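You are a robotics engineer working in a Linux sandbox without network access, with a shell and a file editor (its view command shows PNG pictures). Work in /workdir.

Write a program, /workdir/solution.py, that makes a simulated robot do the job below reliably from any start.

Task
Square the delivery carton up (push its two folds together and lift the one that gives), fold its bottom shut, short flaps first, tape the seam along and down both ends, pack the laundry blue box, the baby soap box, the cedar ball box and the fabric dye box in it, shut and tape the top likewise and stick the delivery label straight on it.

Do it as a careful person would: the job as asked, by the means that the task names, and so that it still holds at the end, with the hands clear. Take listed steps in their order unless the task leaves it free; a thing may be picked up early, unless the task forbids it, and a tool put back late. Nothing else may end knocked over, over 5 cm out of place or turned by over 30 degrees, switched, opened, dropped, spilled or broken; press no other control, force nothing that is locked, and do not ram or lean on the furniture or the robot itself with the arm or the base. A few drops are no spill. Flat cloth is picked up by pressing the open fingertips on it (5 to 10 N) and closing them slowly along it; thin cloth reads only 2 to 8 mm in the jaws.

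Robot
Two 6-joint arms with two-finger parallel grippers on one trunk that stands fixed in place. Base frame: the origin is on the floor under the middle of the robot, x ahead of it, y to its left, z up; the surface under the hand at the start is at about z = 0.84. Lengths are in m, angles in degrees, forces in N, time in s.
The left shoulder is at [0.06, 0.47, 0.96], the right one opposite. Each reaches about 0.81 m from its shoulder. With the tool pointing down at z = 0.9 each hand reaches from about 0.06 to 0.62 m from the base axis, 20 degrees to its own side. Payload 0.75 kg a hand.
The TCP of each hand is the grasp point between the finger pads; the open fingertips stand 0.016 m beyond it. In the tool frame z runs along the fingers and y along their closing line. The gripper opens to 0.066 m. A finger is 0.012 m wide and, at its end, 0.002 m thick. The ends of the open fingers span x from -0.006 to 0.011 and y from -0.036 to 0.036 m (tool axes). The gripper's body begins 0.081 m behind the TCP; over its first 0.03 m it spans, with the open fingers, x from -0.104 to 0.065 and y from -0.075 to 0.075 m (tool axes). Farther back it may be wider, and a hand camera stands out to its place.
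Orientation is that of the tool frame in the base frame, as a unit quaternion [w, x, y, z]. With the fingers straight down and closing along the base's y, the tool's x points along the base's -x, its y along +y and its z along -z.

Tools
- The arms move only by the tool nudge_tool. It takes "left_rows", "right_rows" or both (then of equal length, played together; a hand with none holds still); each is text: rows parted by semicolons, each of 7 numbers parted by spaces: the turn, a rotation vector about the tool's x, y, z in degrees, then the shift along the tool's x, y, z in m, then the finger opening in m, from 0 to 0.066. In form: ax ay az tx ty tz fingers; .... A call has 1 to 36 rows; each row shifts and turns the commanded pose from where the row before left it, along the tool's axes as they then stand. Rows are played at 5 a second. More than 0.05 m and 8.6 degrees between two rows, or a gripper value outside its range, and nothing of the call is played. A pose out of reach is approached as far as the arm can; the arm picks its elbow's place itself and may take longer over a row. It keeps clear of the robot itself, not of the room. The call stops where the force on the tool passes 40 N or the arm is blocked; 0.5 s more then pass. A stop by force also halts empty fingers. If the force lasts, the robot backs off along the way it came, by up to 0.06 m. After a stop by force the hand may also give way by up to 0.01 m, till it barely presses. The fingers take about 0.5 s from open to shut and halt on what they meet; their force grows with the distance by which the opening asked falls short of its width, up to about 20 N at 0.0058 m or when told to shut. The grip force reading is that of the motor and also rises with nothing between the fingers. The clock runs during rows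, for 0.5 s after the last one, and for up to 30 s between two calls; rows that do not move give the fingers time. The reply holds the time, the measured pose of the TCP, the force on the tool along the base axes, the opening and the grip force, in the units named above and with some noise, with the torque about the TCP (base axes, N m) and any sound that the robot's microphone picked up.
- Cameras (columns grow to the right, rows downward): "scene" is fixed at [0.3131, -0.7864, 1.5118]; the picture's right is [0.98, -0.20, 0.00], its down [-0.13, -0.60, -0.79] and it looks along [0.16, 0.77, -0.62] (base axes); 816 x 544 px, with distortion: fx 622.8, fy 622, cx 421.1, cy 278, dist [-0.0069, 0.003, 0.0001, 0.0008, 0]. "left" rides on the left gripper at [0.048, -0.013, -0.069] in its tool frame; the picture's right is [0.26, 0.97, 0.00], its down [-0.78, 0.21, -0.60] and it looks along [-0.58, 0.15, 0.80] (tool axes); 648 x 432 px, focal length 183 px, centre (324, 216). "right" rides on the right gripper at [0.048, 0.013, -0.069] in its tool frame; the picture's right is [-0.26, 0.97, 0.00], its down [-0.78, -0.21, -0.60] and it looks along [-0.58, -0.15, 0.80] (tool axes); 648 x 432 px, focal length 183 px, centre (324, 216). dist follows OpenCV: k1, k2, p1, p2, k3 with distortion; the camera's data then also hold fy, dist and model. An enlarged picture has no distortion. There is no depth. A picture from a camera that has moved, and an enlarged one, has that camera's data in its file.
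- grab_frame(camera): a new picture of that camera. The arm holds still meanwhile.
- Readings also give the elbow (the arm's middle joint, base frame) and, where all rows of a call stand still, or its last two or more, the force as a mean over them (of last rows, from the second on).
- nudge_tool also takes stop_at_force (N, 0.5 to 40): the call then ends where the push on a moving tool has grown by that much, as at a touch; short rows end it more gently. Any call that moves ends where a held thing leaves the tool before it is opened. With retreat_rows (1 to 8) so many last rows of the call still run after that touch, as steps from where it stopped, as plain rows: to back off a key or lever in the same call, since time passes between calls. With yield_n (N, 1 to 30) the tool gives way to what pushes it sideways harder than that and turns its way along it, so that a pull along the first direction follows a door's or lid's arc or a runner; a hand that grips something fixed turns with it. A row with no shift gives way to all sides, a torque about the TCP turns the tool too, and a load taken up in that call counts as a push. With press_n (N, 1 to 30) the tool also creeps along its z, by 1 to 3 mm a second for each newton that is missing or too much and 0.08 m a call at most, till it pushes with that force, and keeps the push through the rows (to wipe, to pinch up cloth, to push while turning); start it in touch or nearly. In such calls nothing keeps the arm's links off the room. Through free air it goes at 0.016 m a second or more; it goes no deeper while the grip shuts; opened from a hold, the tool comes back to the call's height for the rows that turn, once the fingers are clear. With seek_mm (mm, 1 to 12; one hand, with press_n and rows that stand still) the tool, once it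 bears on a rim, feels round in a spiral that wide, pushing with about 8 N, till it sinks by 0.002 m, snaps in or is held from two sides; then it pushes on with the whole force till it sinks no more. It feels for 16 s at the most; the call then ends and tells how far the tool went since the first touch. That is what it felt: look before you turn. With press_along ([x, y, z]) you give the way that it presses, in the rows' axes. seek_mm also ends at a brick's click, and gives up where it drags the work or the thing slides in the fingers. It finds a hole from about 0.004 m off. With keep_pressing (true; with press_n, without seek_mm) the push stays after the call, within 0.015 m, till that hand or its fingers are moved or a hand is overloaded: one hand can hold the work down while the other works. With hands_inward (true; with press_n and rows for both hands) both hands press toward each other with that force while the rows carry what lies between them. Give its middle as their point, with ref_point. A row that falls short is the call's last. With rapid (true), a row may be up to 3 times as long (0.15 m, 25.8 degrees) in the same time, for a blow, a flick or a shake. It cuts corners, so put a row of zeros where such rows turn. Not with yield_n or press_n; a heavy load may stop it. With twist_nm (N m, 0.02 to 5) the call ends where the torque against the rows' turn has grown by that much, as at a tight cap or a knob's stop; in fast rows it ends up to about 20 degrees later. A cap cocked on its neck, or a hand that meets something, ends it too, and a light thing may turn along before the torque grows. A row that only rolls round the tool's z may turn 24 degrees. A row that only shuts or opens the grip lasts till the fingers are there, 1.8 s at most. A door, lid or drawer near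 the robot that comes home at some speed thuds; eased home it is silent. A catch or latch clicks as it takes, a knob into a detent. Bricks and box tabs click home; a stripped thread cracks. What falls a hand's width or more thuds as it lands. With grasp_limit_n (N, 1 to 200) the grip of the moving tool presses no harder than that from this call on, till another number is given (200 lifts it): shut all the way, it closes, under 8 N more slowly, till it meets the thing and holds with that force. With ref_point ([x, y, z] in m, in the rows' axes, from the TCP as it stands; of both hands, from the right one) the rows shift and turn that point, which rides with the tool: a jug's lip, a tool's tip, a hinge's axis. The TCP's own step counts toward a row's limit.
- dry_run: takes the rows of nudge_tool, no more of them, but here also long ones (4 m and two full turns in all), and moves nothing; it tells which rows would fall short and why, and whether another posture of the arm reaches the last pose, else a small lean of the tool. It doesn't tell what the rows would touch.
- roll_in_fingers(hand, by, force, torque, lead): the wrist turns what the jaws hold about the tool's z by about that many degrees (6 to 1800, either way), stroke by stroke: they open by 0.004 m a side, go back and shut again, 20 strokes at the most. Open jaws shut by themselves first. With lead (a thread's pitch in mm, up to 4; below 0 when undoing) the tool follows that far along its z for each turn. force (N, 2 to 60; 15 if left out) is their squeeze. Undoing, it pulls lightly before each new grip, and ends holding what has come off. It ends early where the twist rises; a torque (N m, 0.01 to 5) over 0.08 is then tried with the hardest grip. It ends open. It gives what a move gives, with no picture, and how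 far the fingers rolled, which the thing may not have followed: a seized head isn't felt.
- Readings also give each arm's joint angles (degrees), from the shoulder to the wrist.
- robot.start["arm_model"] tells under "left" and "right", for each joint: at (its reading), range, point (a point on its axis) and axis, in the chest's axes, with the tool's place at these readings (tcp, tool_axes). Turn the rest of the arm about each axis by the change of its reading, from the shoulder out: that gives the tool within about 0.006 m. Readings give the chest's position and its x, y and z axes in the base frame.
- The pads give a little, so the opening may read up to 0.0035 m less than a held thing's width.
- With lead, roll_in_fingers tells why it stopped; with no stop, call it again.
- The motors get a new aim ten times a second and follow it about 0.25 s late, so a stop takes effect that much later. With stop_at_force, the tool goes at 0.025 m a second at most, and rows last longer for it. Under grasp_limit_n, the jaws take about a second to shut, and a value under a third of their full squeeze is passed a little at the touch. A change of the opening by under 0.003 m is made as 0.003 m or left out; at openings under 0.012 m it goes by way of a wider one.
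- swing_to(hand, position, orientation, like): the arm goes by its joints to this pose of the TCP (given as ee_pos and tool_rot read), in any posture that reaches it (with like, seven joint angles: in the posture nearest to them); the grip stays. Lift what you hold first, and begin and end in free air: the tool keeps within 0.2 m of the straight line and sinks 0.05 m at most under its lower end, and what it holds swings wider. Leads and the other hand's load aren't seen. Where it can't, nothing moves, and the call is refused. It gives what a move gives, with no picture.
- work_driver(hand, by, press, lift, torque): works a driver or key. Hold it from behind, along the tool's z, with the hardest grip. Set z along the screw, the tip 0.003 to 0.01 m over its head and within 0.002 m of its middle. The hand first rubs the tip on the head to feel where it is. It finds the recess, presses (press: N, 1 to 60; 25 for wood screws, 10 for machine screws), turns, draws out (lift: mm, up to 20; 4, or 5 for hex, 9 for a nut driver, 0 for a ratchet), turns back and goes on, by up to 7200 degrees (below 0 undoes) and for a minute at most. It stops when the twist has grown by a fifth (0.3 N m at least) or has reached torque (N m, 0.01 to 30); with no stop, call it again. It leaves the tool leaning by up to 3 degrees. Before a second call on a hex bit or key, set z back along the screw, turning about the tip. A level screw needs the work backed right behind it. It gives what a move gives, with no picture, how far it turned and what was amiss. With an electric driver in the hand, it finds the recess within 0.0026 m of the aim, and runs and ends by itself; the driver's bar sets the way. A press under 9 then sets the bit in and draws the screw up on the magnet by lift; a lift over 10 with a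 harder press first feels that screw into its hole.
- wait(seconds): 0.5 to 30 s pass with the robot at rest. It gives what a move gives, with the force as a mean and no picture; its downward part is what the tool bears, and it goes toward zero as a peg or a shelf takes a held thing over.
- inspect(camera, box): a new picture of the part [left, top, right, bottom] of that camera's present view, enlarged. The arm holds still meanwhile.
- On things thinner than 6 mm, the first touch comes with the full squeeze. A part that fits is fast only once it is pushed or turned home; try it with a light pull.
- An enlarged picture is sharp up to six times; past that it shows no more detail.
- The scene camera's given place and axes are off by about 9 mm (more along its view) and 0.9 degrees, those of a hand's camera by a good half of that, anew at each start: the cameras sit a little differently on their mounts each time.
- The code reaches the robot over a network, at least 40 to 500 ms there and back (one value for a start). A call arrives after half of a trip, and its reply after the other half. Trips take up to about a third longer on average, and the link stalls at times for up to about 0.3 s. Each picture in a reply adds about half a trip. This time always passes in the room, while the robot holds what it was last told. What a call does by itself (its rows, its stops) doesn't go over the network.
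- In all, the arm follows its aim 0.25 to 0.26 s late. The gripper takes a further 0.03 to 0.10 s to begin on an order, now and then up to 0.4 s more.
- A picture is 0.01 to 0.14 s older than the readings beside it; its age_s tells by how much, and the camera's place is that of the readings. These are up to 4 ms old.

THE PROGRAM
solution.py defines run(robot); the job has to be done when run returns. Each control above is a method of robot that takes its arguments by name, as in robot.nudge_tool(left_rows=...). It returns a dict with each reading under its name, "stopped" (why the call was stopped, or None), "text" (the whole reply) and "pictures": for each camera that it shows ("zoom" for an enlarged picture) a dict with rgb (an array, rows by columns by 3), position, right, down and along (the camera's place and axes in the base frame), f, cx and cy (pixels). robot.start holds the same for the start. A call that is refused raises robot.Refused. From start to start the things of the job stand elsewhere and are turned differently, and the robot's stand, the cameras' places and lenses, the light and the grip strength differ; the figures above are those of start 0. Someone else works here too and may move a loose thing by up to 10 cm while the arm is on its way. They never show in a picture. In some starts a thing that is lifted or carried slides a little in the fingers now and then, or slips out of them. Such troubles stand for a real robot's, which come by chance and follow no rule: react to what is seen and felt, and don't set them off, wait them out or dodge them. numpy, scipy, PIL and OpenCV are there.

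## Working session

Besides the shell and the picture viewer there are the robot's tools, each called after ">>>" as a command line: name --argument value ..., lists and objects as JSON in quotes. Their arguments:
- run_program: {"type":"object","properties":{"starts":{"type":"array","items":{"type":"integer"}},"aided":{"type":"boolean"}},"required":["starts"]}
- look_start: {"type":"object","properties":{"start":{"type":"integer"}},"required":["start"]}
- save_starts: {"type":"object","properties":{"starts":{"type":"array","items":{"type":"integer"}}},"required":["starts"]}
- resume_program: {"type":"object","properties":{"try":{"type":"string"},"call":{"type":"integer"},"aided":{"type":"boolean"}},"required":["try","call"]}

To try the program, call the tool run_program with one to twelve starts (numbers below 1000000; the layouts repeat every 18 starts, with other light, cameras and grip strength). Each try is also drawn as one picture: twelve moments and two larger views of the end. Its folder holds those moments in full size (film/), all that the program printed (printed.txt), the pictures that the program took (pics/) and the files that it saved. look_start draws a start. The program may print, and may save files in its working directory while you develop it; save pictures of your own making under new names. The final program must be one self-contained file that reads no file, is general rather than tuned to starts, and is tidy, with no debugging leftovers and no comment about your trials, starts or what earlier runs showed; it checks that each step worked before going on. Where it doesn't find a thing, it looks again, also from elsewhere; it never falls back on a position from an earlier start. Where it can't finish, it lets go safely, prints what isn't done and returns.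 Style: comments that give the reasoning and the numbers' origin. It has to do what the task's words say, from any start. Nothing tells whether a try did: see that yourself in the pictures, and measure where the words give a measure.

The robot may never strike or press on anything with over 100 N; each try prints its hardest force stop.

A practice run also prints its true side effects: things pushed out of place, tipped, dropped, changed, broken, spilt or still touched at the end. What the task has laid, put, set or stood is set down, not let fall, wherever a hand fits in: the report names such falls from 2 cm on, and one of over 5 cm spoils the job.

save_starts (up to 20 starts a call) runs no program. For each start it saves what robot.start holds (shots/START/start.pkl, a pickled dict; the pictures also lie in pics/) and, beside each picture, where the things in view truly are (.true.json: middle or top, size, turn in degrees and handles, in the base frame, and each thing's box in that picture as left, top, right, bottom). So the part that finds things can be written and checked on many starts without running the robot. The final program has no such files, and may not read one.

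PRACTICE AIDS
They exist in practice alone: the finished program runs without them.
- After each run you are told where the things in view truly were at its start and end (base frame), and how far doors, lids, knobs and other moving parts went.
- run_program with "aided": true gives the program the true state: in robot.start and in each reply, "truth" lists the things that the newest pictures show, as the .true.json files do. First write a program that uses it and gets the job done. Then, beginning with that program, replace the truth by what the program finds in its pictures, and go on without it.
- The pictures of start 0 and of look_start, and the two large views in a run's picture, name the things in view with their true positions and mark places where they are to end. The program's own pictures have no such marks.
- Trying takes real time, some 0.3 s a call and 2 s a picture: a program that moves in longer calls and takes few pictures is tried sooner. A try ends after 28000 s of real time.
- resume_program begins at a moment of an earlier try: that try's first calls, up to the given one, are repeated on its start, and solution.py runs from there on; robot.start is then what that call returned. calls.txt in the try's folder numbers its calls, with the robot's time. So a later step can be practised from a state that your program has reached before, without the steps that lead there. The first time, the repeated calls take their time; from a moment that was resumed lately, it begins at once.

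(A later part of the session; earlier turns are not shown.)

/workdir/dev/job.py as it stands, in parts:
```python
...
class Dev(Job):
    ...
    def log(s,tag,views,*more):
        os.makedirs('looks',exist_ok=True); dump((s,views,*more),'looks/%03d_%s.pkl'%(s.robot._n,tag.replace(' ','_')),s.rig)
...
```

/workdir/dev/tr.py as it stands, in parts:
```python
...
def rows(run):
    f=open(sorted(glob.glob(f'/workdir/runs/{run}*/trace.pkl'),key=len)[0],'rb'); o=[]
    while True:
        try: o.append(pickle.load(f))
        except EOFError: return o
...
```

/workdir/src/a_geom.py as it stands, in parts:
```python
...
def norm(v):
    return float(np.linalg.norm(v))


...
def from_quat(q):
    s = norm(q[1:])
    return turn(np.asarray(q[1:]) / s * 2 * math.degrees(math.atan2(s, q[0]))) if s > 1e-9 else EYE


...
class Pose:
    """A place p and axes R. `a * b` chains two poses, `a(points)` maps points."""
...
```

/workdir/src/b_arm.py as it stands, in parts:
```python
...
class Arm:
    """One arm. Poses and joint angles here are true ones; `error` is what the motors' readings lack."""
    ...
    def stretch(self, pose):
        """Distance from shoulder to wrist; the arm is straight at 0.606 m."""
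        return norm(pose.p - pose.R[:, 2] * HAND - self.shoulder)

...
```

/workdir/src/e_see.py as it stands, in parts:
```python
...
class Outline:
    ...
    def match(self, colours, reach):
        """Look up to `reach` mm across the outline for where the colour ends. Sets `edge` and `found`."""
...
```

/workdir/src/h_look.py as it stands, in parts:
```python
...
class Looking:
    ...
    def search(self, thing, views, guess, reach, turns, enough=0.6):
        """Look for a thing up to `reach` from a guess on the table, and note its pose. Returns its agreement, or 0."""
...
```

```bash
cd /workdir/runs/125_start130; grep -E '^#(32[5-9]|33[01]) ' texts.txt | sed -E 's/left_[a-z_ ]+: (\[[^]]*\]|[-0-9.]+)//g' | cut -c1-700; python3 - <<'E'
import sys; sys.path.insert(0,'/workdir/src')
import re
from b_arm import *
import glob
A=Arm('right')
for l in open('texts.txt'):
    m=re.match(r'#(\d+) ',l)
    if m and 322<int(m[1])<332 and 'right_ee_pos' in l:
        p=eval(re.search(r'right_ee_pos: (\[.*?\])',l)[1]); q=eval(re.search(r'right_tool_rot: (\[.*?\])',l)[1])
        P=Pose(p,from_quat(q)); print(m[1],round(A.stretch(P),3),P.R[:,2].round(2),(P.p-P.R[:,2]*0.2).round(3))
E
```

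```text
#325 t: 480.5 |  |  |  |  | right_ee_pos: [0.3559, 0.1023, 1.1883] | right_contact_force: [-4.0, -18.3, -9.0] | right_opening: 0.0112 | right_joint angles: [75.6, 27.1, 0.0, 64.8, 88.8, -46.1, 41.1] | right joints allow a turn about the tool's z of: [130.0, -210.0]
#326 t: 483.4 |  |  |  |  | right_ee_pos: [0.3225, 0.1618, 1.1092] | right_contact_force: [-3.7, -22.4, -5.9] | right_opening: 0.0112 | right_joint angles: [80.6, 41.5, 0.0, 55.3, 85.0, -51.6, 22.3] | right joints allow a turn about the tool's z of: [150.0, -190.0]
#327 t: 485.4 |  |  |  |  | right_ee_pos: [0.3167, 0.1723, 1.0395] | right_contact_force: [-1.1, -11.9, -1.4] | right_opening: 0.0112 | right_joint angles: [81.4, 47.2, 0.0, 57.8, 79.3, -53.3, 21.8] | right joints allow a turn about the tool's z of: [150.0, -190.0]
#328 t: 486.9 |  |  |  |  | right_ee_pos: [0.3242, 0.164, 1.016] | right_contact_force: [-0.9, -4.1, -2.9] | right_opening: 0.0112 | right_joint angles: [80.5, 47.1, 0.0, 61.6, 78.4, -52.9, 22.4] | right joints allow a turn about the tool's z of: [150.0, -190.0] | stops so far: 1, the hardest at 40 N | stopped in row 2 (right hand): the force on the tool passed its limit at 40 N (the readings are from after the stop); the commanded pose is now the measured one
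#329 t: 488.3 |  |  |  |  | right_ee_pos: [0.3023, 0.156, 0.9826] | right_contact_force: [-2.0, -2.5, -1.2] | right_opening: 0.0112 | right_joint angles: [82.7, 46.9, 0.0, 66.8, 79.1, -54.9, 24.6] | right joints allow a turn about the tool's z of: [150.0, -190.0] | stops so far: 2, the hardest at 40 N | stopped in row 4 (right hand): the force on the tool passed its limit at 40 N (the readings are from after the stop); the commanded pose is now the measured one
#330 t: 489.8 |  |  |  |  | right_ee_pos: [0.2774, 0.1449, 0.9577] | right_contact_force: [-0.3, -0.6, -1.5] | right_opening: 0.0112 | right_joint angles: [85.1, 45.9, 0.0, 72.2, 80.4, -56.8, 26.6] | right joints allow a turn about the tool's z of: [150.0, -200.0] | heard: snap | stops so far: 3, the hardest at 40 N | stopped in row 5 (right hand): the force on the tool passed its limit at 40 N (the readings are from after the stop); the commanded pose is now the measured one
#331 t: 492.4 |  |  |  |  | right_ee_pos: [0.2319, 0.1253, 1.0796] | right_contact_force: [1.6, 2.4, -11.8] | right_opening: 0.0112 | right_joint angles: [90.2, 32.0, 0.0, 72.1, 91.8, -60.4, 8.6] | right joints allow a turn about the tool's z of: [160.0, -180.0] | stops so far: 3, the hardest at 40 NTraceback (most recent call last):
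  File "<stdin>", line 9, in <module>
TypeError: 'NoneType' object is not subscriptable
```

```bash
cd /workdir/dev; cat tr.py | head -40; cat > /tmp/st.py <<'E'
import sys; sys.path.insert(0,'/workdir/dev')
from tr import *
import glob
for d in sorted(sum([glob.glob(f'/workdir/runs/{a}*') for a in sys.argv[1:]],[])):
  marks=[(int(m[2]),m[1]) for m in (re.match(r'== (\w+) call (\d+)',l) for l in open(d+'/log.txt')) if m]
  T={}
  for l in open(d+'/texts.txt'):
    m=re.match(r'#(\d+) ',l)
    if m: T[int(m[1])]=l
  As=Arm('left'),Arm('right'); best={}
  for r in rows(d[14:]):
    st=[s for n,s in marks if n<=r['n']]
    if not st or r['n'] not in T: continue
    for i,A in enumerate(As):
      s=A.stretch(Pose(*r['arms'][i][:2]))
      m=re.search(A.name+r'_contact_force: (\[.*?\])',T[r['n']]); f=norm(eval(m[1])) if m else 0
      b=best.setdefault(st[-1],[[0,0,0],[0,0,0]])[i]
      if s>b[0]: b[0]=s; b[2]=r['n']
      b[1]=max(b[1],f)
  print(d[14:],' '.join('%s L%d/%d@%d R%d/%d@%d;'%(k,v[0][0]*1000,v[0][1],v[0][2],v[1][0]*1000,v[1][1],v[1][2]) for k,v in best.items() if k not in ('end',)))
E
python3 /tmp/st.py 118_start40 124_start112 125_start130 125_start122 125_start110 118_start50
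```

```text
"""python3 dev/tr.py RUN a b: per call the true carton against the believed one, the tips and the roller"""
from job import *
def rows(run):
    f=open(sorted(glob.glob(f'/workdir/runs/{run}*/trace.pkl'),key=len)[0],'rb'); o=[]
    while True:
        try: o.append(pickle.load(f))
        except EOFError: return o
def S(v): return ' '.join('%d'%x for x in np.round(v))
if __name__=='__main__':
    a,b=map(int,sys.argv[2:4]); old=None
    for r in rows(sys.argv[1]):
        if not r['carton']: continue
        B=Carton(Pose(*r['carton'][:2]),*r['carton'][2:]); t=old=tmodel(fake(r['truth']),old) or old
        if not a<=r['n']<=b: continue
        if not t.lies: t=canon(t,B.seam)
        d=B.pose.inv()*t.pose; L,R=[Pose(x[0],x[1]) for x in r['arms']]; Ti=t.pose.inv()
        o=[r['n'],'dC',S(d.p*1000),'/',' '.join('%.1f'%x for x in turn_of(d.R)),'sh%.0f'%t.shear,S(t.flaps[1]),'| L',S((Ti(L.ahead(TIP).p)-LID*Z)*1000)]
        g=r['truth'].get('red tape gun')
        if r['gun'] and g:
            P=R.inv(); c=P(g['centre']); u=unit(c-P(g['handles'][0])-.0165*Y); w=unit(np.cross(u,Y)); G=R*Pose(c,np.column_stack([u,np.cross(w,u),w]))
            I=Pose(*r['gun']); goal=Pose(*r['arms'][1][2:4]); ax=Ti.R@G.R[:,2]
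            o+=['| ro',S((Ti(G(ROLLER))-LID*Z)*1000),'ax',S(np.degrees(ax[::2])*np.sign(ax[1])),'defl',S(Ti.R@((R*I)(ROLLER)-(goal*I)(ROLLER))*1000)]
        else: o+=['| R',S((Ti(R.ahead(TIP).p)-LID*Z)*1000),'op',S([x[4]*1000 for x in r['arms']])]
        print(*o,*[h[7:] for h in r['heard']])
118_start40 survey L553/21@54 R553/20@49; open L551/23@73 R510/15@84; square L533/16@97 R541/18@107; short L539/20@119 R567/22@123; crease L537/19@142 R555/19@140; long L561/23@149 R438/13@144; tape L586/26@299 R551/28@291; turn L501/23@538 R597/25@510; spread L572/22@576 R416/15@569; pack1 L554/19@590 R553/20@594; pack2 L553/21@633 R552/18@638; pack3 L547/20@678 R561/21@692; pack4 L544/19@734 R555/20@753; short2 L527/19@765 R574/22@761; top L543/23@790 R510/19@793; tape2 L554/25@826 R532/27@831; home L467/4@943 R526/17@940; label L553/21@959 R556/22@966; finished L394/9@987 R394/11@987;
118_start50 survey L571/20@1 R542/18@43; open L549/22@101 R469/12@113; square L507/14@134 R528/18@133; short L540/19@145 R552/18@149; crease L536/18@167 R548/13@159; long L554/18@174 R429/13@169; tape L551/25@277 R530/24@233; turn L555/20@368 R554/24@344; spread L568/22@379 R386/14@374; pack1 L552/22@399 R541/18@401; pack2 L551/24@440 R542/16@443; pack3 L554/17@509 R543/18@485; pack4 L554/20@551 R541/18@525; short2 L554/16@556 R549/18@555; top L552/21@577 R546/16@591; tape2 L552/28@614 R531/24@624; home L548/6@741 R486/14@741; label L548/21@746 R509/22@767; finished L395/11@790 R394/11@790;
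124_start112 survey L550/20@57 R552/19@50; open L550/22@60 R511/15@81; square L532/14@96 R543/21@99; short L533/19@112 R562/20@116; crease L531/18@142 R561/21@140; long L558/22@152 R441/14@147; tape L571/28@251 R546/27@275; turn L490/22@314 R586/23@338; spread L568/24@358 R417/16@348; pack1 L553/20@371 R554/20@375; pack2 L554/22@420 R553/19@422; pack3 L551/19@479 R563/21@496; pack4 L542/18@516 R557/20@532; short2 L524/19@547 R575/23@543; top L541/23@575 R511/17@571; tape2 L551/28@597 R533/25@602; home L464/6@704 R527/15@711; label L551/19@731 R557/24@739; finished L393/9@760 R394/11@760;
125_start110 survey L551/21@57 R543/18@42; open L551/17@60 R489/14@78; square L545/17@97 R541/17@103; short L517/20@115 R554/18@119; crease L518/17@140 R559/17@133; long L559/21@147 R438/14@142; tape L545/26@247 R544/28@281; turn L529/18@336 R545/21@333; spread L557/21@347 R416/13@347; pack1 L548/21@398 R554/19@361; pack2 L554/18@457 R553/18@459; pack3 L550/24@524 R556/20@549; pack4 L555/24@587 R563/21@613; short2 L528/18@639 R550/18@633; top L526/23@682 R556/20@671; tape2 L536/24@745 R557/25@744; home L516/7@906 R494/18@903; label L520/19@928 R523/19@954; finished L395/11@977 R394/10@977;
125_start122 survey L540/19@18 R540/16@48; open L549/21@73 R465/13@85; square L505/12@89 R528/20@106; short L535/20@120 R552/17@124; crease L531/18@140 R549/13@133; long L556/23@147 R431/14@142; tape L554/25@269 R531/27@201; turn L554/20@361 R554/21@358; spread L565/21@372 R390/15@368; pack1 L552/20@383 R545/18@396; pack2 L552/24@463 R545/17@440; pack3 L552/20@465 R546/17@482; pack4 L551/21@509 R543/16@523; short2 L551/17@554 R551/17@553; top L550/23@576 R548/16@586; tape2 L549/24@618 R533/25@630; home L543/6@735 R487/14@736; label L543/18@781 R510/18@763; finished L394/8@784 R394/11@784;
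125_start130 survey L549/20@57 R552/19@50; open L551/22@81 R512/16@85; square L532/15@101 R544/18@108; short L539/20@120 R568/22@124; crease L550/19@145 R569/22@146; long L559/22@165 R441/14@160; tape L585/29@452 R578/26@478;
```

```bash
cd /workdir; cat src/m_close.py src/l_square.py
```

```text
from l_square import *
# ---------------------------------------------------------------- shutting an end


CREASED = 84  # short flaps that rest any higher jam the long ones
WRIST_LIMIT = 117  # the level right hand turns no farther left than this, beside the carton


def crease_force(bend):
    """A long crease takes about 7.5 N at 58 mm, once it is bent by 20 degrees; a short one two thirds of that."""
    return 7.5 * min(max(bend / 20, 0), 1)


class Closing:
    """Folds the flaps of the end that faces up."""

    def fold_short_flaps(self):
        # Both flaps are pushed at once, so the forces cancel; two fingertips on each keep the open tube square.
        carton, rig = self.carton, self.rig
        taped = carton.flaps[BOTTOM, NEAR] > 45
        grip = {self.left: OPEN, self.right: 0.012 if taped else OPEN}

        def at(arm, angle):
            wall = LEFT if arm is self.left else RIGHT
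            R = (aim(carton.seam - 180, np.interp(angle, (0, 90), (28, 37))) if arm is self.left
                 else aim(min(carton.seam, WRIST_LIMIT if taped else 180), np.interp(angle, (0, 90), (12, 42))))
            pose = carton.touch(wall, angle, 0, np.interp(angle, (30, 100), (0.058, 0.05)), R, grip[arm])
            return pose, -carton.flap(wall, angle).R[:, 2] * crease_force(angle) * 0.66

        for arm in (self.right, self.left):
            self.travel(arm, at(arm, -25)[0] + 0.02 * Z, grip[arm])
        self.carton_stays()
        rig.move({arm: [arm.pressing(*at(arm, angle)) for angle in sweep(-25, 104)] for arm in rig.arms}, speed=0.08)
        self.dwell()
        rig.move({arm: [at(arm, angle)[0] for angle in sweep(100, 35)] for arm in rig.arms}, speed=0.1)
        rig.move({arm: arm.goal.ahead(-0.03) + 0.03 * Z for arm in rig.arms})
        carton.flaps[TOP, [LEFT, RIGHT]] = 66

    def dwell(self):
        """Card that is held bent for ten seconds keeps six tenths of the bend."""
        self.rig.take(self.robot.wait(seconds=10))

    def crease_short_flaps(self):
        for wall in (RIGHT, LEFT):
            bend = self.carton.flaps[TOP, wall]
            if bend <= CREASED:
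                self.crease_short_flap(wall, 0.015 if bend < 72 else 0.011)

    def crease_short_flap(self, wall, opening):
        """Bend a short flap far into the empty carton, so that it stays shut by itself.

        The right fingers go down astride the wall and close: the forces stay within the hand."""
        carton, rig, right = self.carton, self.rig, self.right
        side = 1 if wall == LEFT else -1
        down = tip(carton.pose((side * (END - 0.006), -0.012, HINGE[1] - 0.023)), aim(carton.seam - 90, 80))
        self.travel(right, tip(down.ahead(TIP).p + 0.08 * Z, aim(carton.seam - 90, 72)), OPEN)
        rig.settle(right)
        rig.move({right: [down, opening]}, speed=0.06, hold=1)
        self.dwell()
        rig.move({right: [OPEN, tip(down.ahead(TIP).p + 0.08 * Z, aim(carton.seam - 90, 72))]}, speed=0.08)
        carton.flaps[TOP, wall] = 89

    def long_flap(self, arm, angle, along, begin=None):
        """Where a hand is when it has pushed its long flap to that angle; with `begin`, leaning into the push."""
        carton = self.carton
        if arm is self.left:
            # The fingers are turned toward the flap by more than they taper, so that their tip is what touches.
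            wall, R = FAR, aim(carton.seam - 204, np.interp(angle, (20, 90), (18, 31)))
            pose = carton.touch(FAR, angle, -along, np.interp(angle, (50, 90), (0.06, 0.064)), R, 0)
        else:
            wall, R = NEAR, aim(carton.seam - 90, np.interp(angle, (-50, 0, 90), (22, 40, 55)))
            # Both fingers stay on the flap, one on each side of the left hand's push, or the carton would turn.
            pose = carton.touch(NEAR, angle, min(along, 0.064), np.interp(angle, (30, 90), (0.06, 0.05)), R, OPEN)
        if begin is None:
            return pose
        return arm.pressing(pose, -carton.flap(wall, angle).R[:, 2] * crease_force(angle - begin))

    def long_flap_place(self, begin):
        """How far left of the middle the long flaps are pushed: as little as the left arm's reach allows."""
        return next((along for along in (0.03, 0.045, 0.06, 0.072) if self.left.stretch(
            self.long_flap(self.left, min(begin - 15, 0), along)) < REACH), 0.085)

    def fold_long_flaps(self):
        carton, rig, left, right = self.carton, self.rig, self.left, self.right
        if carton.flaps[TOP, [LEFT, RIGHT]].min() <= CREASED:
            return self.crease_short_flaps()
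        along = self.long_flap_place(0)

        def push(start, end):
            rig.move({arm: [self.long_flap(arm, angle, along, 0) for angle in sweep(start, end)] for arm in rig.arms},
                     speed=0.06)

        for arm, grip in ((right, OPEN), (left, 0)):
            self.travel(arm, self.long_flap(arm, -18, along) + 0.02 * Z, grip)
        self.carton_stays()
        rig.move({arm: self.long_flap(arm, -18, along) for arm in rig.arms})
        rig.settle(*rig.arms)
        push(-18, 36)
        # A long flap that meets a short one's edge stops at about 7 degrees, and the hand would push the carton away.
        jammed, carton.flaps[TOP, [FAR, NEAR]] = carton.copy(), 36
        seen, agreement = self.find_carton(self.shots('left', 'right', 'scene'), [carton, jammed], 0.55)
        if agreement > 0.55 and seen.flaps[TOP, [FAR, NEAR]].min() < 14:
            self.carton.flaps[TOP] = 15, 78, 15, 78
            raise Trouble('a short flap jams the long ones')
        push(42, 92)
        self.release_long_flaps({left: along, right: along})

    def release_long_flaps(self, along):
        carton, rig = self.carton, self.rig
        self.dwell()
        rig.move({arm: [self.long_flap(arm, angle, along[arm]) for angle in sweep(85, 30)] for arm in rig.arms},
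                 speed=0.1)
        rig.move({arm: arm.goal.ahead(-0.04) + 0.02 * Z for arm in rig.arms})
        carton.flaps[TOP] = 54, 90, 54, 90

    def wedge(self, height):
        return tip(self.carton.pose((0, 0.028, HINGE[1] + height)), aim(self.carton.seam - 90, 82))

    def hold_short_flaps(self):
        """The right jaws spread between the edges of the short flaps and take them down.

        The edges catch on the tapering fingers and press the jaws together like a toggle. The jaws yield step by step,
        so that it does not snap through. Their opening tells how far up the fingers the edges sit."""
        carton, rig, right = self.carton, self.rig, self.right
        self.travel(right, self.wedge(FLAP * cosd(carton.flaps[TOP, [LEFT, RIGHT]].min()) + 0.03), 0.03)
        self.carton_stays()
        rig.settle(right)
        rig.move({right: [self.wedge(0.017), OPEN]}, speed=0.06, hold=1)
        depth, grip = 0.014, OPEN
        for _ in range(10):
            rig.move({right: (self.wedge(-depth), grip)}, speed=0.04)
            caught = np.interp((LONG + CARD - right.opening) / 2 - FLAP, FINGER[:, 3], TIP - FINGER[:, 0])
            lack = (right.pose.p - self.wedge(-caught).p)[2]
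            self.note(f'wedge {depth:.4f} {caught:.4f} {lack:.4f}')
            if lack < 0.001:
                break
            depth, grip = depth + min(lack, 0.004), min(grip, right.opening + 0.004)
        if lack > 0.006:
            raise Trouble('the short flaps do not go down')
        carton.flaps[TOP, [LEFT, RIGHT]] = 90

    def fold_long_flaps_over_goods(self):
        """Over the goods the short flaps cannot be bent far enough to stay shut, and standing up they would jam the
        long ones. So the right hand holds them, and the carton, while the left one folds the far flap over them.
        Then the left hand holds that down while the right one folds the near flap."""
        carton, rig, left, right = self.carton, self.rig, self.left, self.right
        far, near = carton.flaps[TOP, [FAR, NEAR]]
        along = self.long_flap_place(far)
        if near < 10:
            self.hold_short_flaps()
        self.travel(left, self.long_flap(left, far - 16, along) + 0.01 * Z, 0)
        rig.settle(left)
        rig.move({left: [self.long_flap(left, angle, along, far) for angle in sweep(far - 16, 90)]}, speed=0.06)
        rig.move({left: left.pressing(self.long_flap(left, 90, along), -21 * Z)}, speed=0.04)
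        if left.pose.p[2] > self.long_flap(left, 90, along).p[2] + 0.015:
            raise Trouble('the far flap does not go down')
        carton.flaps[TOP, FAR] = 54  # as it will spring back
        if near < 10:
            rig.move({right: [0.03, self.wedge(0.09)]}, speed=0.08)
        way = [self.long_flap(right, angle, along - 0.03, near) for angle in sweep(near - 16, 92)]
        self.travel(right, way[0], OPEN, right.start_for(way))
        rig.settle(right)
        rig.move({right: way}, speed=0.06)
        self.release_long_flaps({left: along, right: along - 0.03})
from h_look import *
# ---------------------------------------------------------------- squaring the carton

OPENED = 48  # any flatter, and the right hand has no room over the table to take the tube's upper wall
OVERBEND = 132  # the corners keep six tenths of this; much less lets the tube fall flat again


def sweep(start, end):
    return np.linspace(start, end, 2 + int(abs(end - start) / 6))


class Squaring:
    def open_tube(self):
        """The left fingertips push against the left fold's flap and hold the lower wall by the 4 mm that its own flap
        stands out. The right ones push the right fold toward them and lift it."""
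        rig, left, right = self.rig, self.left, self.right
        place, reached = place_of(self.carton), max(self.carton.shear - 4, 0)
        across = -0.04  # lifted any farther from the left hand, the carton would tip and slip from under it

        def lip(x, z):
            """The left tool with its foremost corner x beyond the lower flap's edge."""
            return tip(place((x - HINGE[0] - FLAP + 0.006 * sind(slant), along, z)), place.R @ aim(slant, 42, 90))

        def fold(angle, radius=WIDE - 0.007, dip=None):
            """The right tool with its rear finger at the fold: alone, it fits between that and the tape gun's board."""
            R = place.R @ aim(90, dip or np.interp(angle, (0, 14, 45, 90), (79, 66, 62, 40)), 90)
            point = place((across, -LONG / 2 - radius * cosd(angle), 0.003 + radius * sind(angle)))
            return tip(point + R[:, 1] * OPEN / 2, R)

        for slant, along in ((-25, 0), (-35, 0), (-45, 0.01), (-55, 0.025), (-62, 0.042), (-62, 0.06)):
            if left.stretch(lip(0.01, 0)) < REACH:
                break
        gap = distances(place([(across, -LONG / 2 - WIDE, 0.005)]), self.boards[0].blocks()).min()
        beside = fold(reached, WIDE + np.clip(gap - 0.007, 0.003, 0.007))
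        self.travel(right, beside + 0.05 * Z, OPEN)
        self.travel(left, lip(-0.01, 0.05), 0)
        self.carton_stays()
        rig.move({left: lip(-0.01, 0.012), right: beside + 0.016 * Z}, speed=0.06)
        rig.settle(left, right)
        # The lip is only 3.5 mm high, so the left fingers feel for the table first.
        rig.move({left: left.pressing(lip(-0.01, 0), -3 * Z), right: beside}, speed=0.03)
        table = left.pose.ahead(TIP).p[2] - TABLE
        self.note(f'felt {table:.4f} {slant} gap {gap:.3f}')
        rig.move({left: lip(-0.01, table + 0.007)}, speed=0.03)
        rig.settle(left, within=0.002)
        rig.move({left: lip(0.007, table + 0.006)}, speed=0.03)
        rig.move({left: left.pressing(lip(0.007, table + CARD), -9 * Z)}, speed=0.03)
        for angle in np.unique(np.maximum(reached, (0, 8, 18, 40, OVERBEND))):
            self.note(f'lift {reached} {left.pose.ahead(TIP).p[2] - TABLE - table:.4f}')
            if not CARD / 3 < left.pose.ahead(TIP).p[2] - TABLE - table < 2.3 * CARD:
                break  # the left fingers have dropped off the lip, or stand on the upper flap
            rig.move({right: [fold(angle) for angle in sweep(reached, angle)]}, speed=0.07 if angle else 0.03)
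            reached = angle
        else:
            self.dwell()
        # Where the corners come to rest the finger rises off the fold, which it might otherwise drag shut again.
        back = ([fold(angle, WIDE + np.interp(angle, (80, 98), (0.02, -0.007)), 40) for angle in sweep(OVERBEND, 75)]
                if reached == OVERBEND else [fold(angle) for angle in sweep(reached, 2)])
        rig.move({right: back}, speed=0.07)
        rig.move({right: right.goal.ahead(-0.06), left: [lip(0.004, 0.012), lip(-0.04, 0.03)]}, speed=0.08)
        self.carton = lying(place, 85 if reached == OVERBEND else 3)

    def stand_tube(self, goal):
        """The right jaws reach into the tube and take its upper wall behind the flap's crease. They push it square,
        and stand it on its top flaps at `goal`, with the wall that they hold toward the robot."""
        rig, right = self.rig, self.right
        place, shear = place_of(self.carton), self.carton.shear
        grip = tip(vec(0, WIDE / 2 + CARD / 2, 0.009 - HINGE[0]), EYE)

        def at(angle):
            carton = lying(place, angle)
            return carton.pose * (grip + vec(-cosd(angle), sind(angle) - 1, 0) * WIDE / 2)

        self.travel(right, at(shear).ahead(-0.11), 0.04, like=vec(85, 15, 125, -95, 87, -127))
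        self.carton_stays()
        rig.move({right: at(shear).ahead(-0.05)})
        rig.settle(right)
        rig.move({right: [at(shear), 0.0]}, speed=0.08, hold=2)
        if not 0.001 < right.opening < 0.006:
            raise Trouble('the wall is not between the jaws')
        # Bent to their stop at 135 degrees, the corners come to rest square. The table's friction holds the lower wall.
        for shift, press in ((-0.035, 5), (0, 8), (0, 8)):
            if shear > 86:
                break
            place = place + shift * Y
            rig.move({right: at(shear) + 0.004 * Z}, speed=0.08)
            rig.move({right: [right.pressing(at(angle), -press * Z) for angle in sweep(shear, 135)]}, speed=0.07)
            self.dwell()
            rig.move({right: [right.pressing(at(angle), -press * Z) for angle in sweep(135, 92)]}, speed=0.07)
            rig.move({right: at(90) + 0.012 * Z}, speed=0.06)
            views = self.shots('left', 'scene')
            carton, agreement = self.fit_carton(views, lying(place + 0.012 * Z, 85), vec(5, 15, 3, 1, 1, 2))
            self.seen_carton(views, carton, agreement)
            shear = carton.shear if agreement > 0.6 else 80
        right.load = (0.12, -grip.p, right.opening)
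        end = Pose(goal.p, goal.R @ np.diag([-1.0, 1, -1])) * grip
        rig.move({right: at(90) + vec(-0.02, -0.02, 0.065)})
        last = right.posture(end + 0.035 * Z, right.q_goal)
        if last is None:
            raise Trouble('the carton cannot be turned upright')
        way = [right.forward(q) for q in np.linspace(right.q_goal, last, 14)]
        self.carton = Carton(goal, 90)
        rig.move({right: [pose + Z * max(0, TABLE + 0.03 - Carton(pose * grip.inv(), 90).blocks()[..., 2].min())
                          for pose in way]}, speed=0.15)
        rig.move({right: [end + 0.015 * Z, end - 0.001 * Z]}, speed=0.05)
        right.load = None
        rig.move({right: 0.03}, hold=2)
        rig.move({right: end.ahead(-0.1)})
```

```bash
cd /workdir; cat dev/drv.py; cat dev/ed.py; grep -n "class Trouble" -A12 src/a_geom.py; cat src/d_ways.py
```

```text
"""python3 dev/drv.py STEP [LAST] [RUN] [k=v...]: writes solution.py that resumes before STEP of the newest run that has it; prints the resume arguments"""
import sys,glob,os,re
A=[a for a in sys.argv[1:] if '=' not in a]; kw=''.join(', '+a for a in sys.argv[1:] if '=' in a)
step=A[0]; last=next((a for a in A[1:] if not a[0].isdigit()),'end'); run=next((a for a in A[1:] if a[0].isdigit()),'')
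src=''
if step!='survey':
    d=os.path.dirname(sorted(glob.glob(f'/workdir/runs/{run}*/before_{step}.pkl'))[-1]); src=os.path.basename(d)
    txt=open(d+('/log.txt' if os.path.exists(d+'/log.txt') else '/printed.txt')).read(); m=re.search(rf'== {step} call (\d+)',txt) or re.search(r'== finished call (\d+)',txt); ref=txt[:m.start()].count('refused')
    base=re.search(r'#base (\d+)',open(d+'/solution.py').read()); n=int(m[1])-1-ref+(int(base[1]) if base else 0)
    print(f'resume try={src} call={n}')
else: n=0
open('/workdir/solution.py','w').write(f"import sys; sys.path.insert(0,'/workdir/dev')  #base {n}\nfrom job import *\ndef run(robot): go(robot,{step!r},{last!r},src={src!r}{kw})\n")
def sub(p,*pairs):
    s=open(p).read()
    for a,b in pairs:
        assert a in s,(p,a); s=s.replace(a,b)
    open(p,'w').write(s)
16:class Trouble(Exception):
17-    """A step could not be done or did not hold."""
18-
19-
20-class Stopped(Trouble):
21-    """The robot ended a move early."""
22-
23-
24-class Lost(Trouble):
25-    """A held thing is no longer between the jaws."""
26-
27-
28-def vec(*values):
from c_things import *
# ---------------------------------------------------------------- ways through the room


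def gap_to(arm, q, blocks, held=()):
    """How near the arm, and the points it holds (tool axes), come to any of the blocks."""
    joints, tool = arm.frames(q)
    elbow, wrist = joints[2][0], joints[4][0]
    apart = distances(np.array([tool.p, wrist, (elbow + wrist) / 2]), blocks).min(1)
    near = blocks[apart < (0.35 if len(held) else 0.2)]
    if not len(near):
        return 0.06
    hand = arm.points(tool) if not len(held) else np.concatenate([arm.points(tool), tool(held)])
    # The forearm and the wrist count as a chain of balls.
    chain = np.concatenate([np.linspace(elbow, wrist, 9), np.linspace(wrist, tool.ahead(-0.13).p, 3)])
    radius = np.r_[[0.05], [0.035] * 5, [0.05] * 4, 0.04, 0.035]
    return min(distances(hand, near).min(), (distances(chain, near) - radius).min(), 0.06)


def find_way(arm, start, end, blocks, held, clear):
    """Joint postures from start to end, such that the straight joint moves between them are free."""
    ends = [(q, arm.forward(q), min(clear, gap_to(arm, q, blocks, held) - 0.003)) for q in (start, end)]
    farthest = max([REACH] + [arm.stretch(pose) + 0.002 for _, pose, _ in ends])
    reach = vec(0.6, 0.6, 0.45, 0.2, 0.22, 0.11) * math.pi / 180  # how far a degree of each joint moves the hand

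    def free(a, b):
        count = 2 + int(np.abs(a - b) @ reach / 0.02)
        for k in sorted(range(1, count), key=lambda k: -(k & -k)):
            q = a + (b - a) * k / count
            need = min([clear] + [gap + 0.15 * (np.abs(q - at) @ reach) for at, _, gap in ends])
            if gap_to(arm, q, blocks, held) < need:
                return False
        # swing_to refuses a way that strays 0.2 m from the straight line or sinks 0.05 m under its ends.
        p, r = arm.forward(a).p, arm.forward(b).p
        between = [(k, arm.forward(a + (b - a) * k).p) for k in (0.25, 0.5, 0.75)]
        return all(norm(m - p - (r - p) * k) < 0.17 and m[2] > min(p[2], r[2]) - 0.035 for k, m in between)

    if free(start, end):
        return [end]
    # Postures drawn back and up from each end, then ever more scattered ones, are tried as stations.
    random = np.random.default_rng(round(clear * 1000))
    trees = [[(start, [])], [(end, [])]]
    for attempt in range(400):
        side = attempt % 2
        root, path = trees[side][random.integers(len(trees[side])) if attempt > 12 else 0]
        pose = arm.forward(root)
        if attempt < 12:
            back, up = ((0.06, 0.06), (0, 0.1), (0.1, 0), (0.1, 0.15), (0, 0.22), (0.2, 0.2))[attempt // 2]
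            q = arm.posture(pose.ahead(-back) + up * Z, root)
        else:
            q = arm.posture(pose + random.normal(0, 0.07, 3) + 0.05 * Z, root)
            if q is not None and attempt % 4 > 1:
                q = q + (trees[1 - side][0][0] - q) * vec(1, 0, 0, 1, 1, 1) * random.random(6)
        if (q is None or len(path) > 2 or arm.stretch(arm.forward(q)) > farthest
                or gap_to(arm, q, blocks, held) < clear or not free(root, q)):
            continue
        trees[side].append((q, path + [q]))
        for other, rest in sorted(trees[1 - side], key=lambda node: len(node[1]))[:8]:
            if free(q, other):
                first, second = (path + [q], rest) if side == 0 else (rest, path + [q])
                return first + second[::-1] + [end]
    return None


def travel(rig, arm, pose, blocks, like=None, held=()):
    """Bring the hand to a pose in free air, round the blocks and the other arm."""
    other = rig.arms[arm is rig.left]
    blocks = np.concatenate([blocks, other.solid(other.q)])
    postures = arm.postures(pose, 2.0)
    if like is not None:
        postures = sorted(postures, key=lambda q: np.abs(q - like).sum())[:1]
    for clear, end in itertools.product((0.025, 0.015, 0.008), sorted(postures, key=lambda q: np.abs(q - arm.q).sum())):
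        way = find_way(arm, arm.q, end, blocks, held, clear)
        if way:
            for q in way:
                rig.swing(arm, q)
            return
    raise Trouble(f'the {arm.name} hand has no free way to {pose.p.round(3)}')
```

```bash
cd /workdir; cat src/h_look.py
```

```text
from f_calibrate import *
# ---------------------------------------------------------------- looking

PLATFORM = span((-0.3, 0.2), (-0.7, 0.7), (0.7, 0.833))  # what the arms stand on
WORK_AREA = vec(0.47, -0.1, TABLE)  # the middle of what both hands reach; the search for the carton starts here
CAMERA = vec(0.048, 0, -0.069)  # where a hand's camera rides, but for 13 mm to the side
IN_JAWS = vec(8, 1.5, 8, 1.5, 8, 1.5)  # how a held thing may sit off, in tool axes: the jaws fix it along their line
HELD_DOWN = vec(8, 8, 3, 2, 2, 2)  # how the carton may slide and tip under the hands
LYING_STILL = vec(15, 15, 0.5, 0.1, 0.1, 8)  # how far a thing on the table may be from its guess: mm and degrees


class Looking:
    def blocks(self, without=None):
        """Everything that stands in the room, as far as it is known."""
        return np.concatenate([self.room, self.things(without)])

    def things(self, without=None, carried=False):
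        known = [thing for thing in (self.carton, self.gun, self.label, self.feeder, *self.boards, *self.boxes)
                 if thing and thing.pose and thing is not without and (carried or not thing.holder)]
        return np.concatenate([np.zeros((0, 8, 3))] + [thing.blocks() for thing in known])

    def travel(self, arm, pose, grip=None, like=None):
        if grip is not None and grip != arm.grip:
            self.rig.move({arm: float(grip)})
        for tries_left in (2, 1, 0):
            try:
                return travel(self.rig, arm, pose, self.blocks(), like, self.held[arm.name])
            except Stopped:
                if not tries_left:
                    raise

    def rest(self, arm):
        """Fold the arm up at its own side, out of the other one's way and of the scene camera's view."""
        q = vec(15 * arm.side, -25, 110, 0, 70, 0)
        self.travel(arm, arm.forward(q), None if arm.load else OPEN, q)

    def shot(self, camera):
        return View(self.rig.take(self.robot.grab_frame(camera=camera))['pictures'][camera], self.rig, camera)

    def watch(self, arm, point, distance, swerve=0, dip=45):
        """Take a picture of a point from about that far, from the arm's own side or `swerve` degrees round."""
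        other = self.rig.arms[arm is self.left]
        blocks = np.concatenate([self.blocks(), other.solid(other.q)])
        toward = heading(point - arm.shoulder) + swerve
        for more, steeper, round_ in itertools.product((0, 0.05, 0.1, 0.18), (0, -12, 12, -24), (0, -20, 20)):
            # The free part of the picture is centred 14 degrees off the fingers' direction.
            eye = Pose(point, aim(toward + round_, dip + steeper)).ahead(-distance - more)
            pose = eye * Pose(R=rot_y(14)) * Pose(-CAMERA)
            q = arm.posture(pose, vec(0, 0, 90, 0, 0, 0))
            if (q is not None and arm.stretch(pose) < REACH and abs(q[4]) > 10
                    and gap_to(arm, q, blocks, self.held[arm.name]) > 0.035):
                if norm(pose.p - arm.pose.p) > 0.015 or np.abs(q - arm.q).max() > 6 or arm.grip < OPEN:
                    self.travel(arm, pose, None if arm.load else OPEN, q)
                break
        return self.shot(arm.name)

    def find_flat_carton(self):
        """Find the flat carton, and calibrate the arms and the cameras on it."""
        rig = self.rig
        for swerve in (0, 25, -25):
            views = [self.watch(arm, WORK_AREA, 0.42, swerve * arm.side, 50) for arm in rig.arms] + [self.shot('scene')]
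            start = vec(WORK_AREA[0], WORK_AREA[1] + WIDE / 2, 0)
            motion = sweep_for(views, flat_blocks(start), ['tan'], 0.24, range(-24, 25, 8), step=0.012)[0]
            found = motion * on_table(start)
            place = vec(*found.p[:2], heading(found.R[:, 0]))
            self.carton = lying(found, 2)
            views = []
            for arm, other in (rig.arms, rig.arms[::-1]):
                self.rest(other)
                if arm is self.left:
                    self.rest(arm)
                    views.append(self.shot('scene'))
                for q in calibration_postures(arm, self.carton.pose.p, self.blocks()):
                    self.travel(arm, arm.forward(q), like=q)
                    views.append(self.shot(arm.name))
            place, agreement = calibrate(rig, views, place)
            rig.take({})
            for arm in rig.arms:
                arm.q_goal, arm.goal = arm.q, arm.pose
            self.carton = lying(on_table(place), 2)
            print('calibrated', place, np.round(agreement, 2))
            if min(np.sort(agreement[1:10])[2], np.sort(agreement[10:])[2]) > 0.75:
                return views
        raise Trouble('the flat carton was not found')

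    def fit_thing(self, thing, views, guess, spread=LYING_STILL, frame=Pose()):
        """The pose near a guess, both in the axes of `frame`, that agrees best with the views, and how well it does."""
        def pose(values):
            return nudged(values, guess.p) * guess

        values, agreement = fit(views, lambda values: (frame * pose(values))(thing.shape), np.zeros(6), spread,
                                thing.colours, self.things(thing, True), step=min(0.008, thing.size[1] / 10))
        return pose(values), agreement

    def support(self, point):
        """The height of the table, or of the board, under a point."""
        over = [board for board in self.boards if board.pose
                and (np.abs(board.pose.inv()(point)[:2]) < board.size[:2] / 2).all()]
        return TABLE + BOARD * bool(over)

    def search(self, thing, views, guess, reach, turns, enough=0.6):
        """Look for a thing up to `reach` from a guess on the table, and note its pose. Returns its agreement, or 0."""
        pose, agreement = self.fit_thing(thing, views, guess)
        if agreement < enough + 0.2:
            for motion in sweep_for(views, guess(thing.shape), thing.colours, reach, turns, self.things(thing, True),
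                                    min(0.008, thing.size[1] / 8))[:5]:
                pose, agreement = max((pose, agreement), self.fit_thing(thing, views, motion * guess),
                                      key=lambda pair: pair[1])
                if agreement > enough + 0.25:
                    break
        self.seen(thing, views, pose, agreement)
        if agreement > enough:
            thing.pose = pose
        return agreement * (agreement > enough)

    def survey(self):
        """Find everything on the table."""
        views = self.find_flat_carton()
        flat = self.carton.blocks()
        (near, right, _), (far, left, _) = flat.min((0, 1)), flat.max((0, 1))
        top = span((0, 1), (-1.5, 1.5), (-0.001, 0))[None]
        (self.table_edge, self.table_slant), _ = fit(
            [view for view in views if view.pose.p[0] > near], lambda values: on_table((values[0], 0, values[1]))(top),
            vec(near - 0.04, 0), vec(0.05, 1), ['white'], flat, (70, 25, 8, 4), step=0.02)
        corners = (self.table_edge, right - 0.35), (far + 0.1, left + 0.35)
        if not any(self.find_things(views, corners, swerve) for swerve in (0, 30, -30)):
            raise Trouble('not all the things of the job were found')
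        table = on_table((self.table_edge, 0, self.table_slant))(span((0, 0.8), (-0.9, 0.9), (-0.14, 0)))
        # The instruction sheet leans away behind the carton; the hands keep out of that wedge.
        sheet = Pose((far + 0.09, (left + right) / 2, TABLE), rot_y(30))(span((0, 0.2), (-0.25, 0.2), (0, 0.35)))
        self.room = np.array([PLATFORM, table, sheet])

    def find_things(self, views, corners, swerve):
        """Look closely where the views show the gun's and the goods' colours. Tells whether all things are found."""
        def find(thing, pictures, guess, reach, turns, enough=0.6):
            return thing.pose or self.search(thing, pictures, guess, reach, turns, enough)

        roll = spot(views, ['tape'], *corners, TABLE + 0.05, 0.1)
        goods = np.mean([spot(views, box.colours, *corners, TABLE + 0.035, 0.04) for box in self.boxes], 0)
        of_gun = [self.watch(self.right, roll - 0.07 * X, 0.3, swerve + more, dip) for more, dip in ((0, 75), (45, 60))]
        self.rest(self.right)
        of_goods = [self.watch(self.left, goods + 0.02 * X, 0.3, swerve + more, dip)
                    for more, dip in ((30, 55), (-15, 70))]
        views += of_gun + of_goods
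        scene, level = views[:1], TABLE + BOARD
        gun = Pose(vec(*(roll - ROLL)[:2], level + self.gun.size[2] / 2))
        found = [find(self.gun, of_gun, gun, 0.04, range(-40, 41, 10))]
        for box in self.boxes:
            guess = Pose(spot(of_goods, box.colours, *corners, level + box.size[2] / 2, 0.04))
            found.append(find(box, of_goods + scene, guess, 0.02, range(0, 180, 15)))
        # The label feeder stands behind the goods, and the label lies on it, 25 mm nearer than its middle.
        guess = Pose(spot(views, ['dark'], goods[:2] - (0, 0.15), goods[:2] + (0.3, 0.15), level + FEEDER[2] / 2, 0.1))
        found.append(find(self.feeder, of_goods + scene, guess, 0.05, range(-20, 21, 10), 0.35))
        guess = (self.feeder.pose or guess) * Pose((-0.025, 0, FEEDER[2] / 2))
        found.append(find(self.label, of_goods + scene, guess, 0.04, range(-10, 11, 5), 0.5))
        for board, middle, pair in zip(self.boards, (gun.p, goods + 0.09 * X), (of_gun, of_goods)):
            found.append(find(board, pair + scene, Pose(vec(*middle[:2], level)), 0.06, range(-20, 21, 5), 0.4))
        return all(found)

    def see(self, thing, arm, distance=0.24, dip=65):
        """Find a thing that lies on the table anew; someone may have moved it by 0.1 m. Looks from three sides."""
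        views, middle = [], thing.pose(thing.shape).mean((0, 1))
        for swerve, reach, enough in ((0, 0.02, 0.6), (35, 0.12, 0.6), (-35, 0.12, 0.45)):
            views.append(self.watch(arm, middle, distance + abs(swerve) / 400, swerve, dip))
            if self.search(thing, views[-2:], thing.pose, reach, range(-45, 46, 15), enough):
                return
        raise Trouble(f'the {thing.name} was not found')

    def stays(self, thing, arm, within=0.004, enough=0.62):
        """From where the hand is now, just before it takes a thing: is that still where it was seen?"""
        before = thing.pose
        return self.search(thing, [self.shot(arm.name)], before, 0.01, (0,), enough) and np.abs(
            thing.pose(thing.shape) - before(thing.shape)).max() < within

    def shots(self, *cameras):
        return [self.shot(camera) for camera in cameras]

    def see_held(self, thing, views):
        """Measure how a thing sits in the jaws. It may have slid down between them, or swung about their line."""
        hand = thing.holder.pose
        spread = IN_JAWS * (1 if thing is self.gun else vec(1, 1, 1, 3, 1, 3))  # a box is held at the fingertips only
        down = unit((hand.R.T @ -Z) * (1, 0, 1))
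        pose, agreement = thing.in_hand, 0
        for slide, swing in itertools.product((0, 0.015, 0.03), (0, 18, -18, 36, -36, 54, -54)):
            guess = (thing.in_hand + down * slide).turned(swing * Y, thing.pinch)
            found, score = self.fit_thing(thing, views, guess, spread, hand)
            if score > agreement + 0.08:
                pose, agreement = found, score
            if agreement > 0.65:
                break
        self.seen(thing, views, hand * pose, agreement)
        if agreement > 0.5:
            thing.in_hand = pose
            self.held[thing.holder.name] = pose(edge_points(thing.parts, 0.03))
        return agreement > 0.5

    def fit_carton(self, views, guess, spread=LYING_STILL):
        taped = guess.flaps[BOTTOM].max() > 45
        place = place_of(guess) if guess.lies else guess.pose

        def model(values):
            pose = nudged(values[:6], place.p) * place
            return lying(pose, values[6]) if guess.lies else Carton(pose, values[6], [guess.flaps[BOTTOM], values[7:]])

        prior = np.r_[np.zeros(6), guess.shear, guess.flaps[TOP]]
        spread = np.r_[spread, 0.3 if taped or guess.shear < 5 else 8, [10] * 4]
        values, agreement = fit(views, lambda values: model(values).blocks(), prior, spread, guess.colours,
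                                self.things(self.carton, True), (20, 10, 5, 3))
        return model(values), agreement

    def find_carton(self, views, guesses, enough):
        """The carton that agrees best with the views, from guesses of which the likeliest comes first.

        If none agrees well enough where it is guessed, each is also tried up to 0.12 m and 30 degrees from there."""
        carton, agreement = guesses[0], 0
        for moved in (False, True):
            for guess in guesses if agreement < enough else ():
                motions = (sweep_for(views, guess.blocks(), guess.colours, 0.12, range(-30, 31, 10))[:2] if moved
                           else [Pose()])
                for motion in motions:
                    found, score = self.fit_carton(views, Carton(motion * guess.pose, guess.shear, guess.flaps))
                    if score > agreement + 0.04:
                        carton, agreement = found, score
        carton, agreement = self.fit_carton(views, carton)
        # Of two flaps that were pushed together, one may have stayed behind.
        differ = np.abs(guesses[-1].flaps - carton.flaps) > 20
        for wall in np.flatnonzero(differ[TOP] & ~differ[BOTTOM].any()):
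            mixed = carton.copy()
            mixed.flaps[TOP, wall] = guesses[-1].flaps[TOP, wall]
            found, score = self.fit_carton(views, mixed)
            if score > agreement and self.evidence(views, found) > self.evidence(views, carton) + 20:
                carton, agreement = found, score
        self.seen_carton(views, carton, agreement)
        return carton, agreement

    def evidence(self, views, carton):
        """How many more points of the outline lie on an edge than not. Unlike in their share, hiding earns nothing."""
        others = self.things(self.carton, True)
        outlines = [Outline(view, carton.blocks(), others).match(carton.colours, 3) for view in views]
        return sum(2 * (np.abs(outline.misses(outline.points)) < 1.5).sum() - len(outline.at) for outline in outlines)

    def short_flap_angle(self, views, wall):
        """A folded short flap is not on the carton's outline, but its edge shows bright against the dark inside."""
        carton, angles = self.carton, np.arange(56, 112)
        edge = [[(x, FLAP + beyond, 0) for x in np.linspace(-0.06, 0.06, 13)] for beyond in (-0.003, 0.003)]
        points = np.array([carton.flap(wall, angle)(edge) for angle in angles])
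        contrast, in_the_way = 0, np.delete(carton.blocks(), (3 * RIGHT + 2, 3 * LEFT + 2), 0)
        for view in views:
            seen = view.sees(points.reshape(-1, 3), in_the_way).reshape(points.shape[:-1]).all(1)
            bright = np.log(view.sample(view.pixels(points)).mean(-1) + 20)
            contrast = contrast + (seen * np.clip(bright[:, 0] - bright[:, 1], -0.6, 0.6)).sum(1)
        return angles[gaussian_filter1d(contrast, 1.5).argmax()] if contrast.max() > 4 else carton.flaps[TOP, wall]

    def see_carton(self, *others):
        """Draw both hands back, and find the carton's place and its folds from them. `others` is how else it may be."""
        newest = []
        for swerve in (0, 25, -25):
            middle, older = self.carton.blocks().mean((0, 1)), newest
            newest = [self.watch(arm, middle, 0.36, swerve, 45) for arm in self.rig.arms if not arm.load]
            newest.append(self.shot('scene'))
            views = older[:-1] + newest  # no older ones, which might show it before someone moved it
            carton, agreement = self.find_carton(views, [self.carton, *others], 0.72)
            if agreement > 0.6:
                self.carton = carton
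                for wall in (RIGHT, LEFT):
                    if carton.flaps[TOP, wall] > 72 and carton.flaps[TOP, [FAR, NEAR]].max() < 25:
                        carton.flaps[TOP, wall] = self.short_flap_angle(views, wall)
                return
        raise Trouble('the carton was not found as it should be')

    def carton_stays(self):
        """From where the hands are now, just before they touch the carton: is it still where it was seen?"""
        carton, agreement = self.find_carton(self.shots('left', 'right', 'scene'), [self.carton], 0.55)
        # From so near, with the hands in the way, a corner may seem up to 10 mm off.
        if agreement > 0.55 and np.abs(carton.blocks()[::3] - self.carton.blocks()[::3]).max() > 0.015:
            self.carton = carton
            raise Trouble('the carton has been moved')

    def track_carton(self):
        """While the left hand holds the carton's lid down: follow how it has slid or tipped. Returns the views."""
        views = self.shots('left', 'scene')
        carton, agreement = self.fit_carton(views, self.carton, HELD_DOWN)
        self.seen_carton(views, carton, agreement)
        if agreement < 0.4:
            raise Trouble('the carton is no longer under the left hand')
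        if agreement > 0.6:
            self.carton.pose = carton.pose
        self.steer = np.zeros(3)  # what the roller has been steered by so far is now in the carton's pose
        return views

    def carry(self, arm, thing, mass, pinch=TIP):
        """Note that the hand now holds the thing, at that z of the tool. The jaws have squared and centred it."""
        seat = arm.pose.inv() * thing.pose
        seat = seat.turned(np.degrees(np.cross(seat.R[:, 1], Y)) * np.sign(seat.R[1, 1]), pinch * Z)
        thing.holder, thing.in_hand, thing.pinch = arm, seat - Y * seat(thing.handle)[1], pinch * Z
        arm.load = (mass, thing.in_hand.p, arm.opening)
        self.held[arm.name] = thing.in_hand(edge_points(thing.parts, 0.03))

    def let_go(self, thing):
        arm = thing.holder
        thing.pose, thing.holder = arm.pose * thing.in_hand, None
        arm.load, self.held[arm.name] = None, ()

    def set_down(self, thing, place, opening, like=None):
        """Lay a held thing on the table, as it has been seen to sit in the jaws."""
        rig, arm = self.rig, thing.holder
        low = place * thing.in_hand.inv()
        self.travel(arm, low + 0.09 * Z, like=like)
        rig.move({arm: low + 0.025 * Z}, speed=0.08)
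        rig.settle(arm)
        rig.move({arm: low}, speed=0.03)
        self.let_go(thing)
        thing.pose = place
        rig.move({arm: [opening, low + 0.11 * Z]}, speed=0.08)

    def seen_carton(self, views, carton, agreement):
        pass

    def seen(self, thing, views, pose, agreement):
        pass
```

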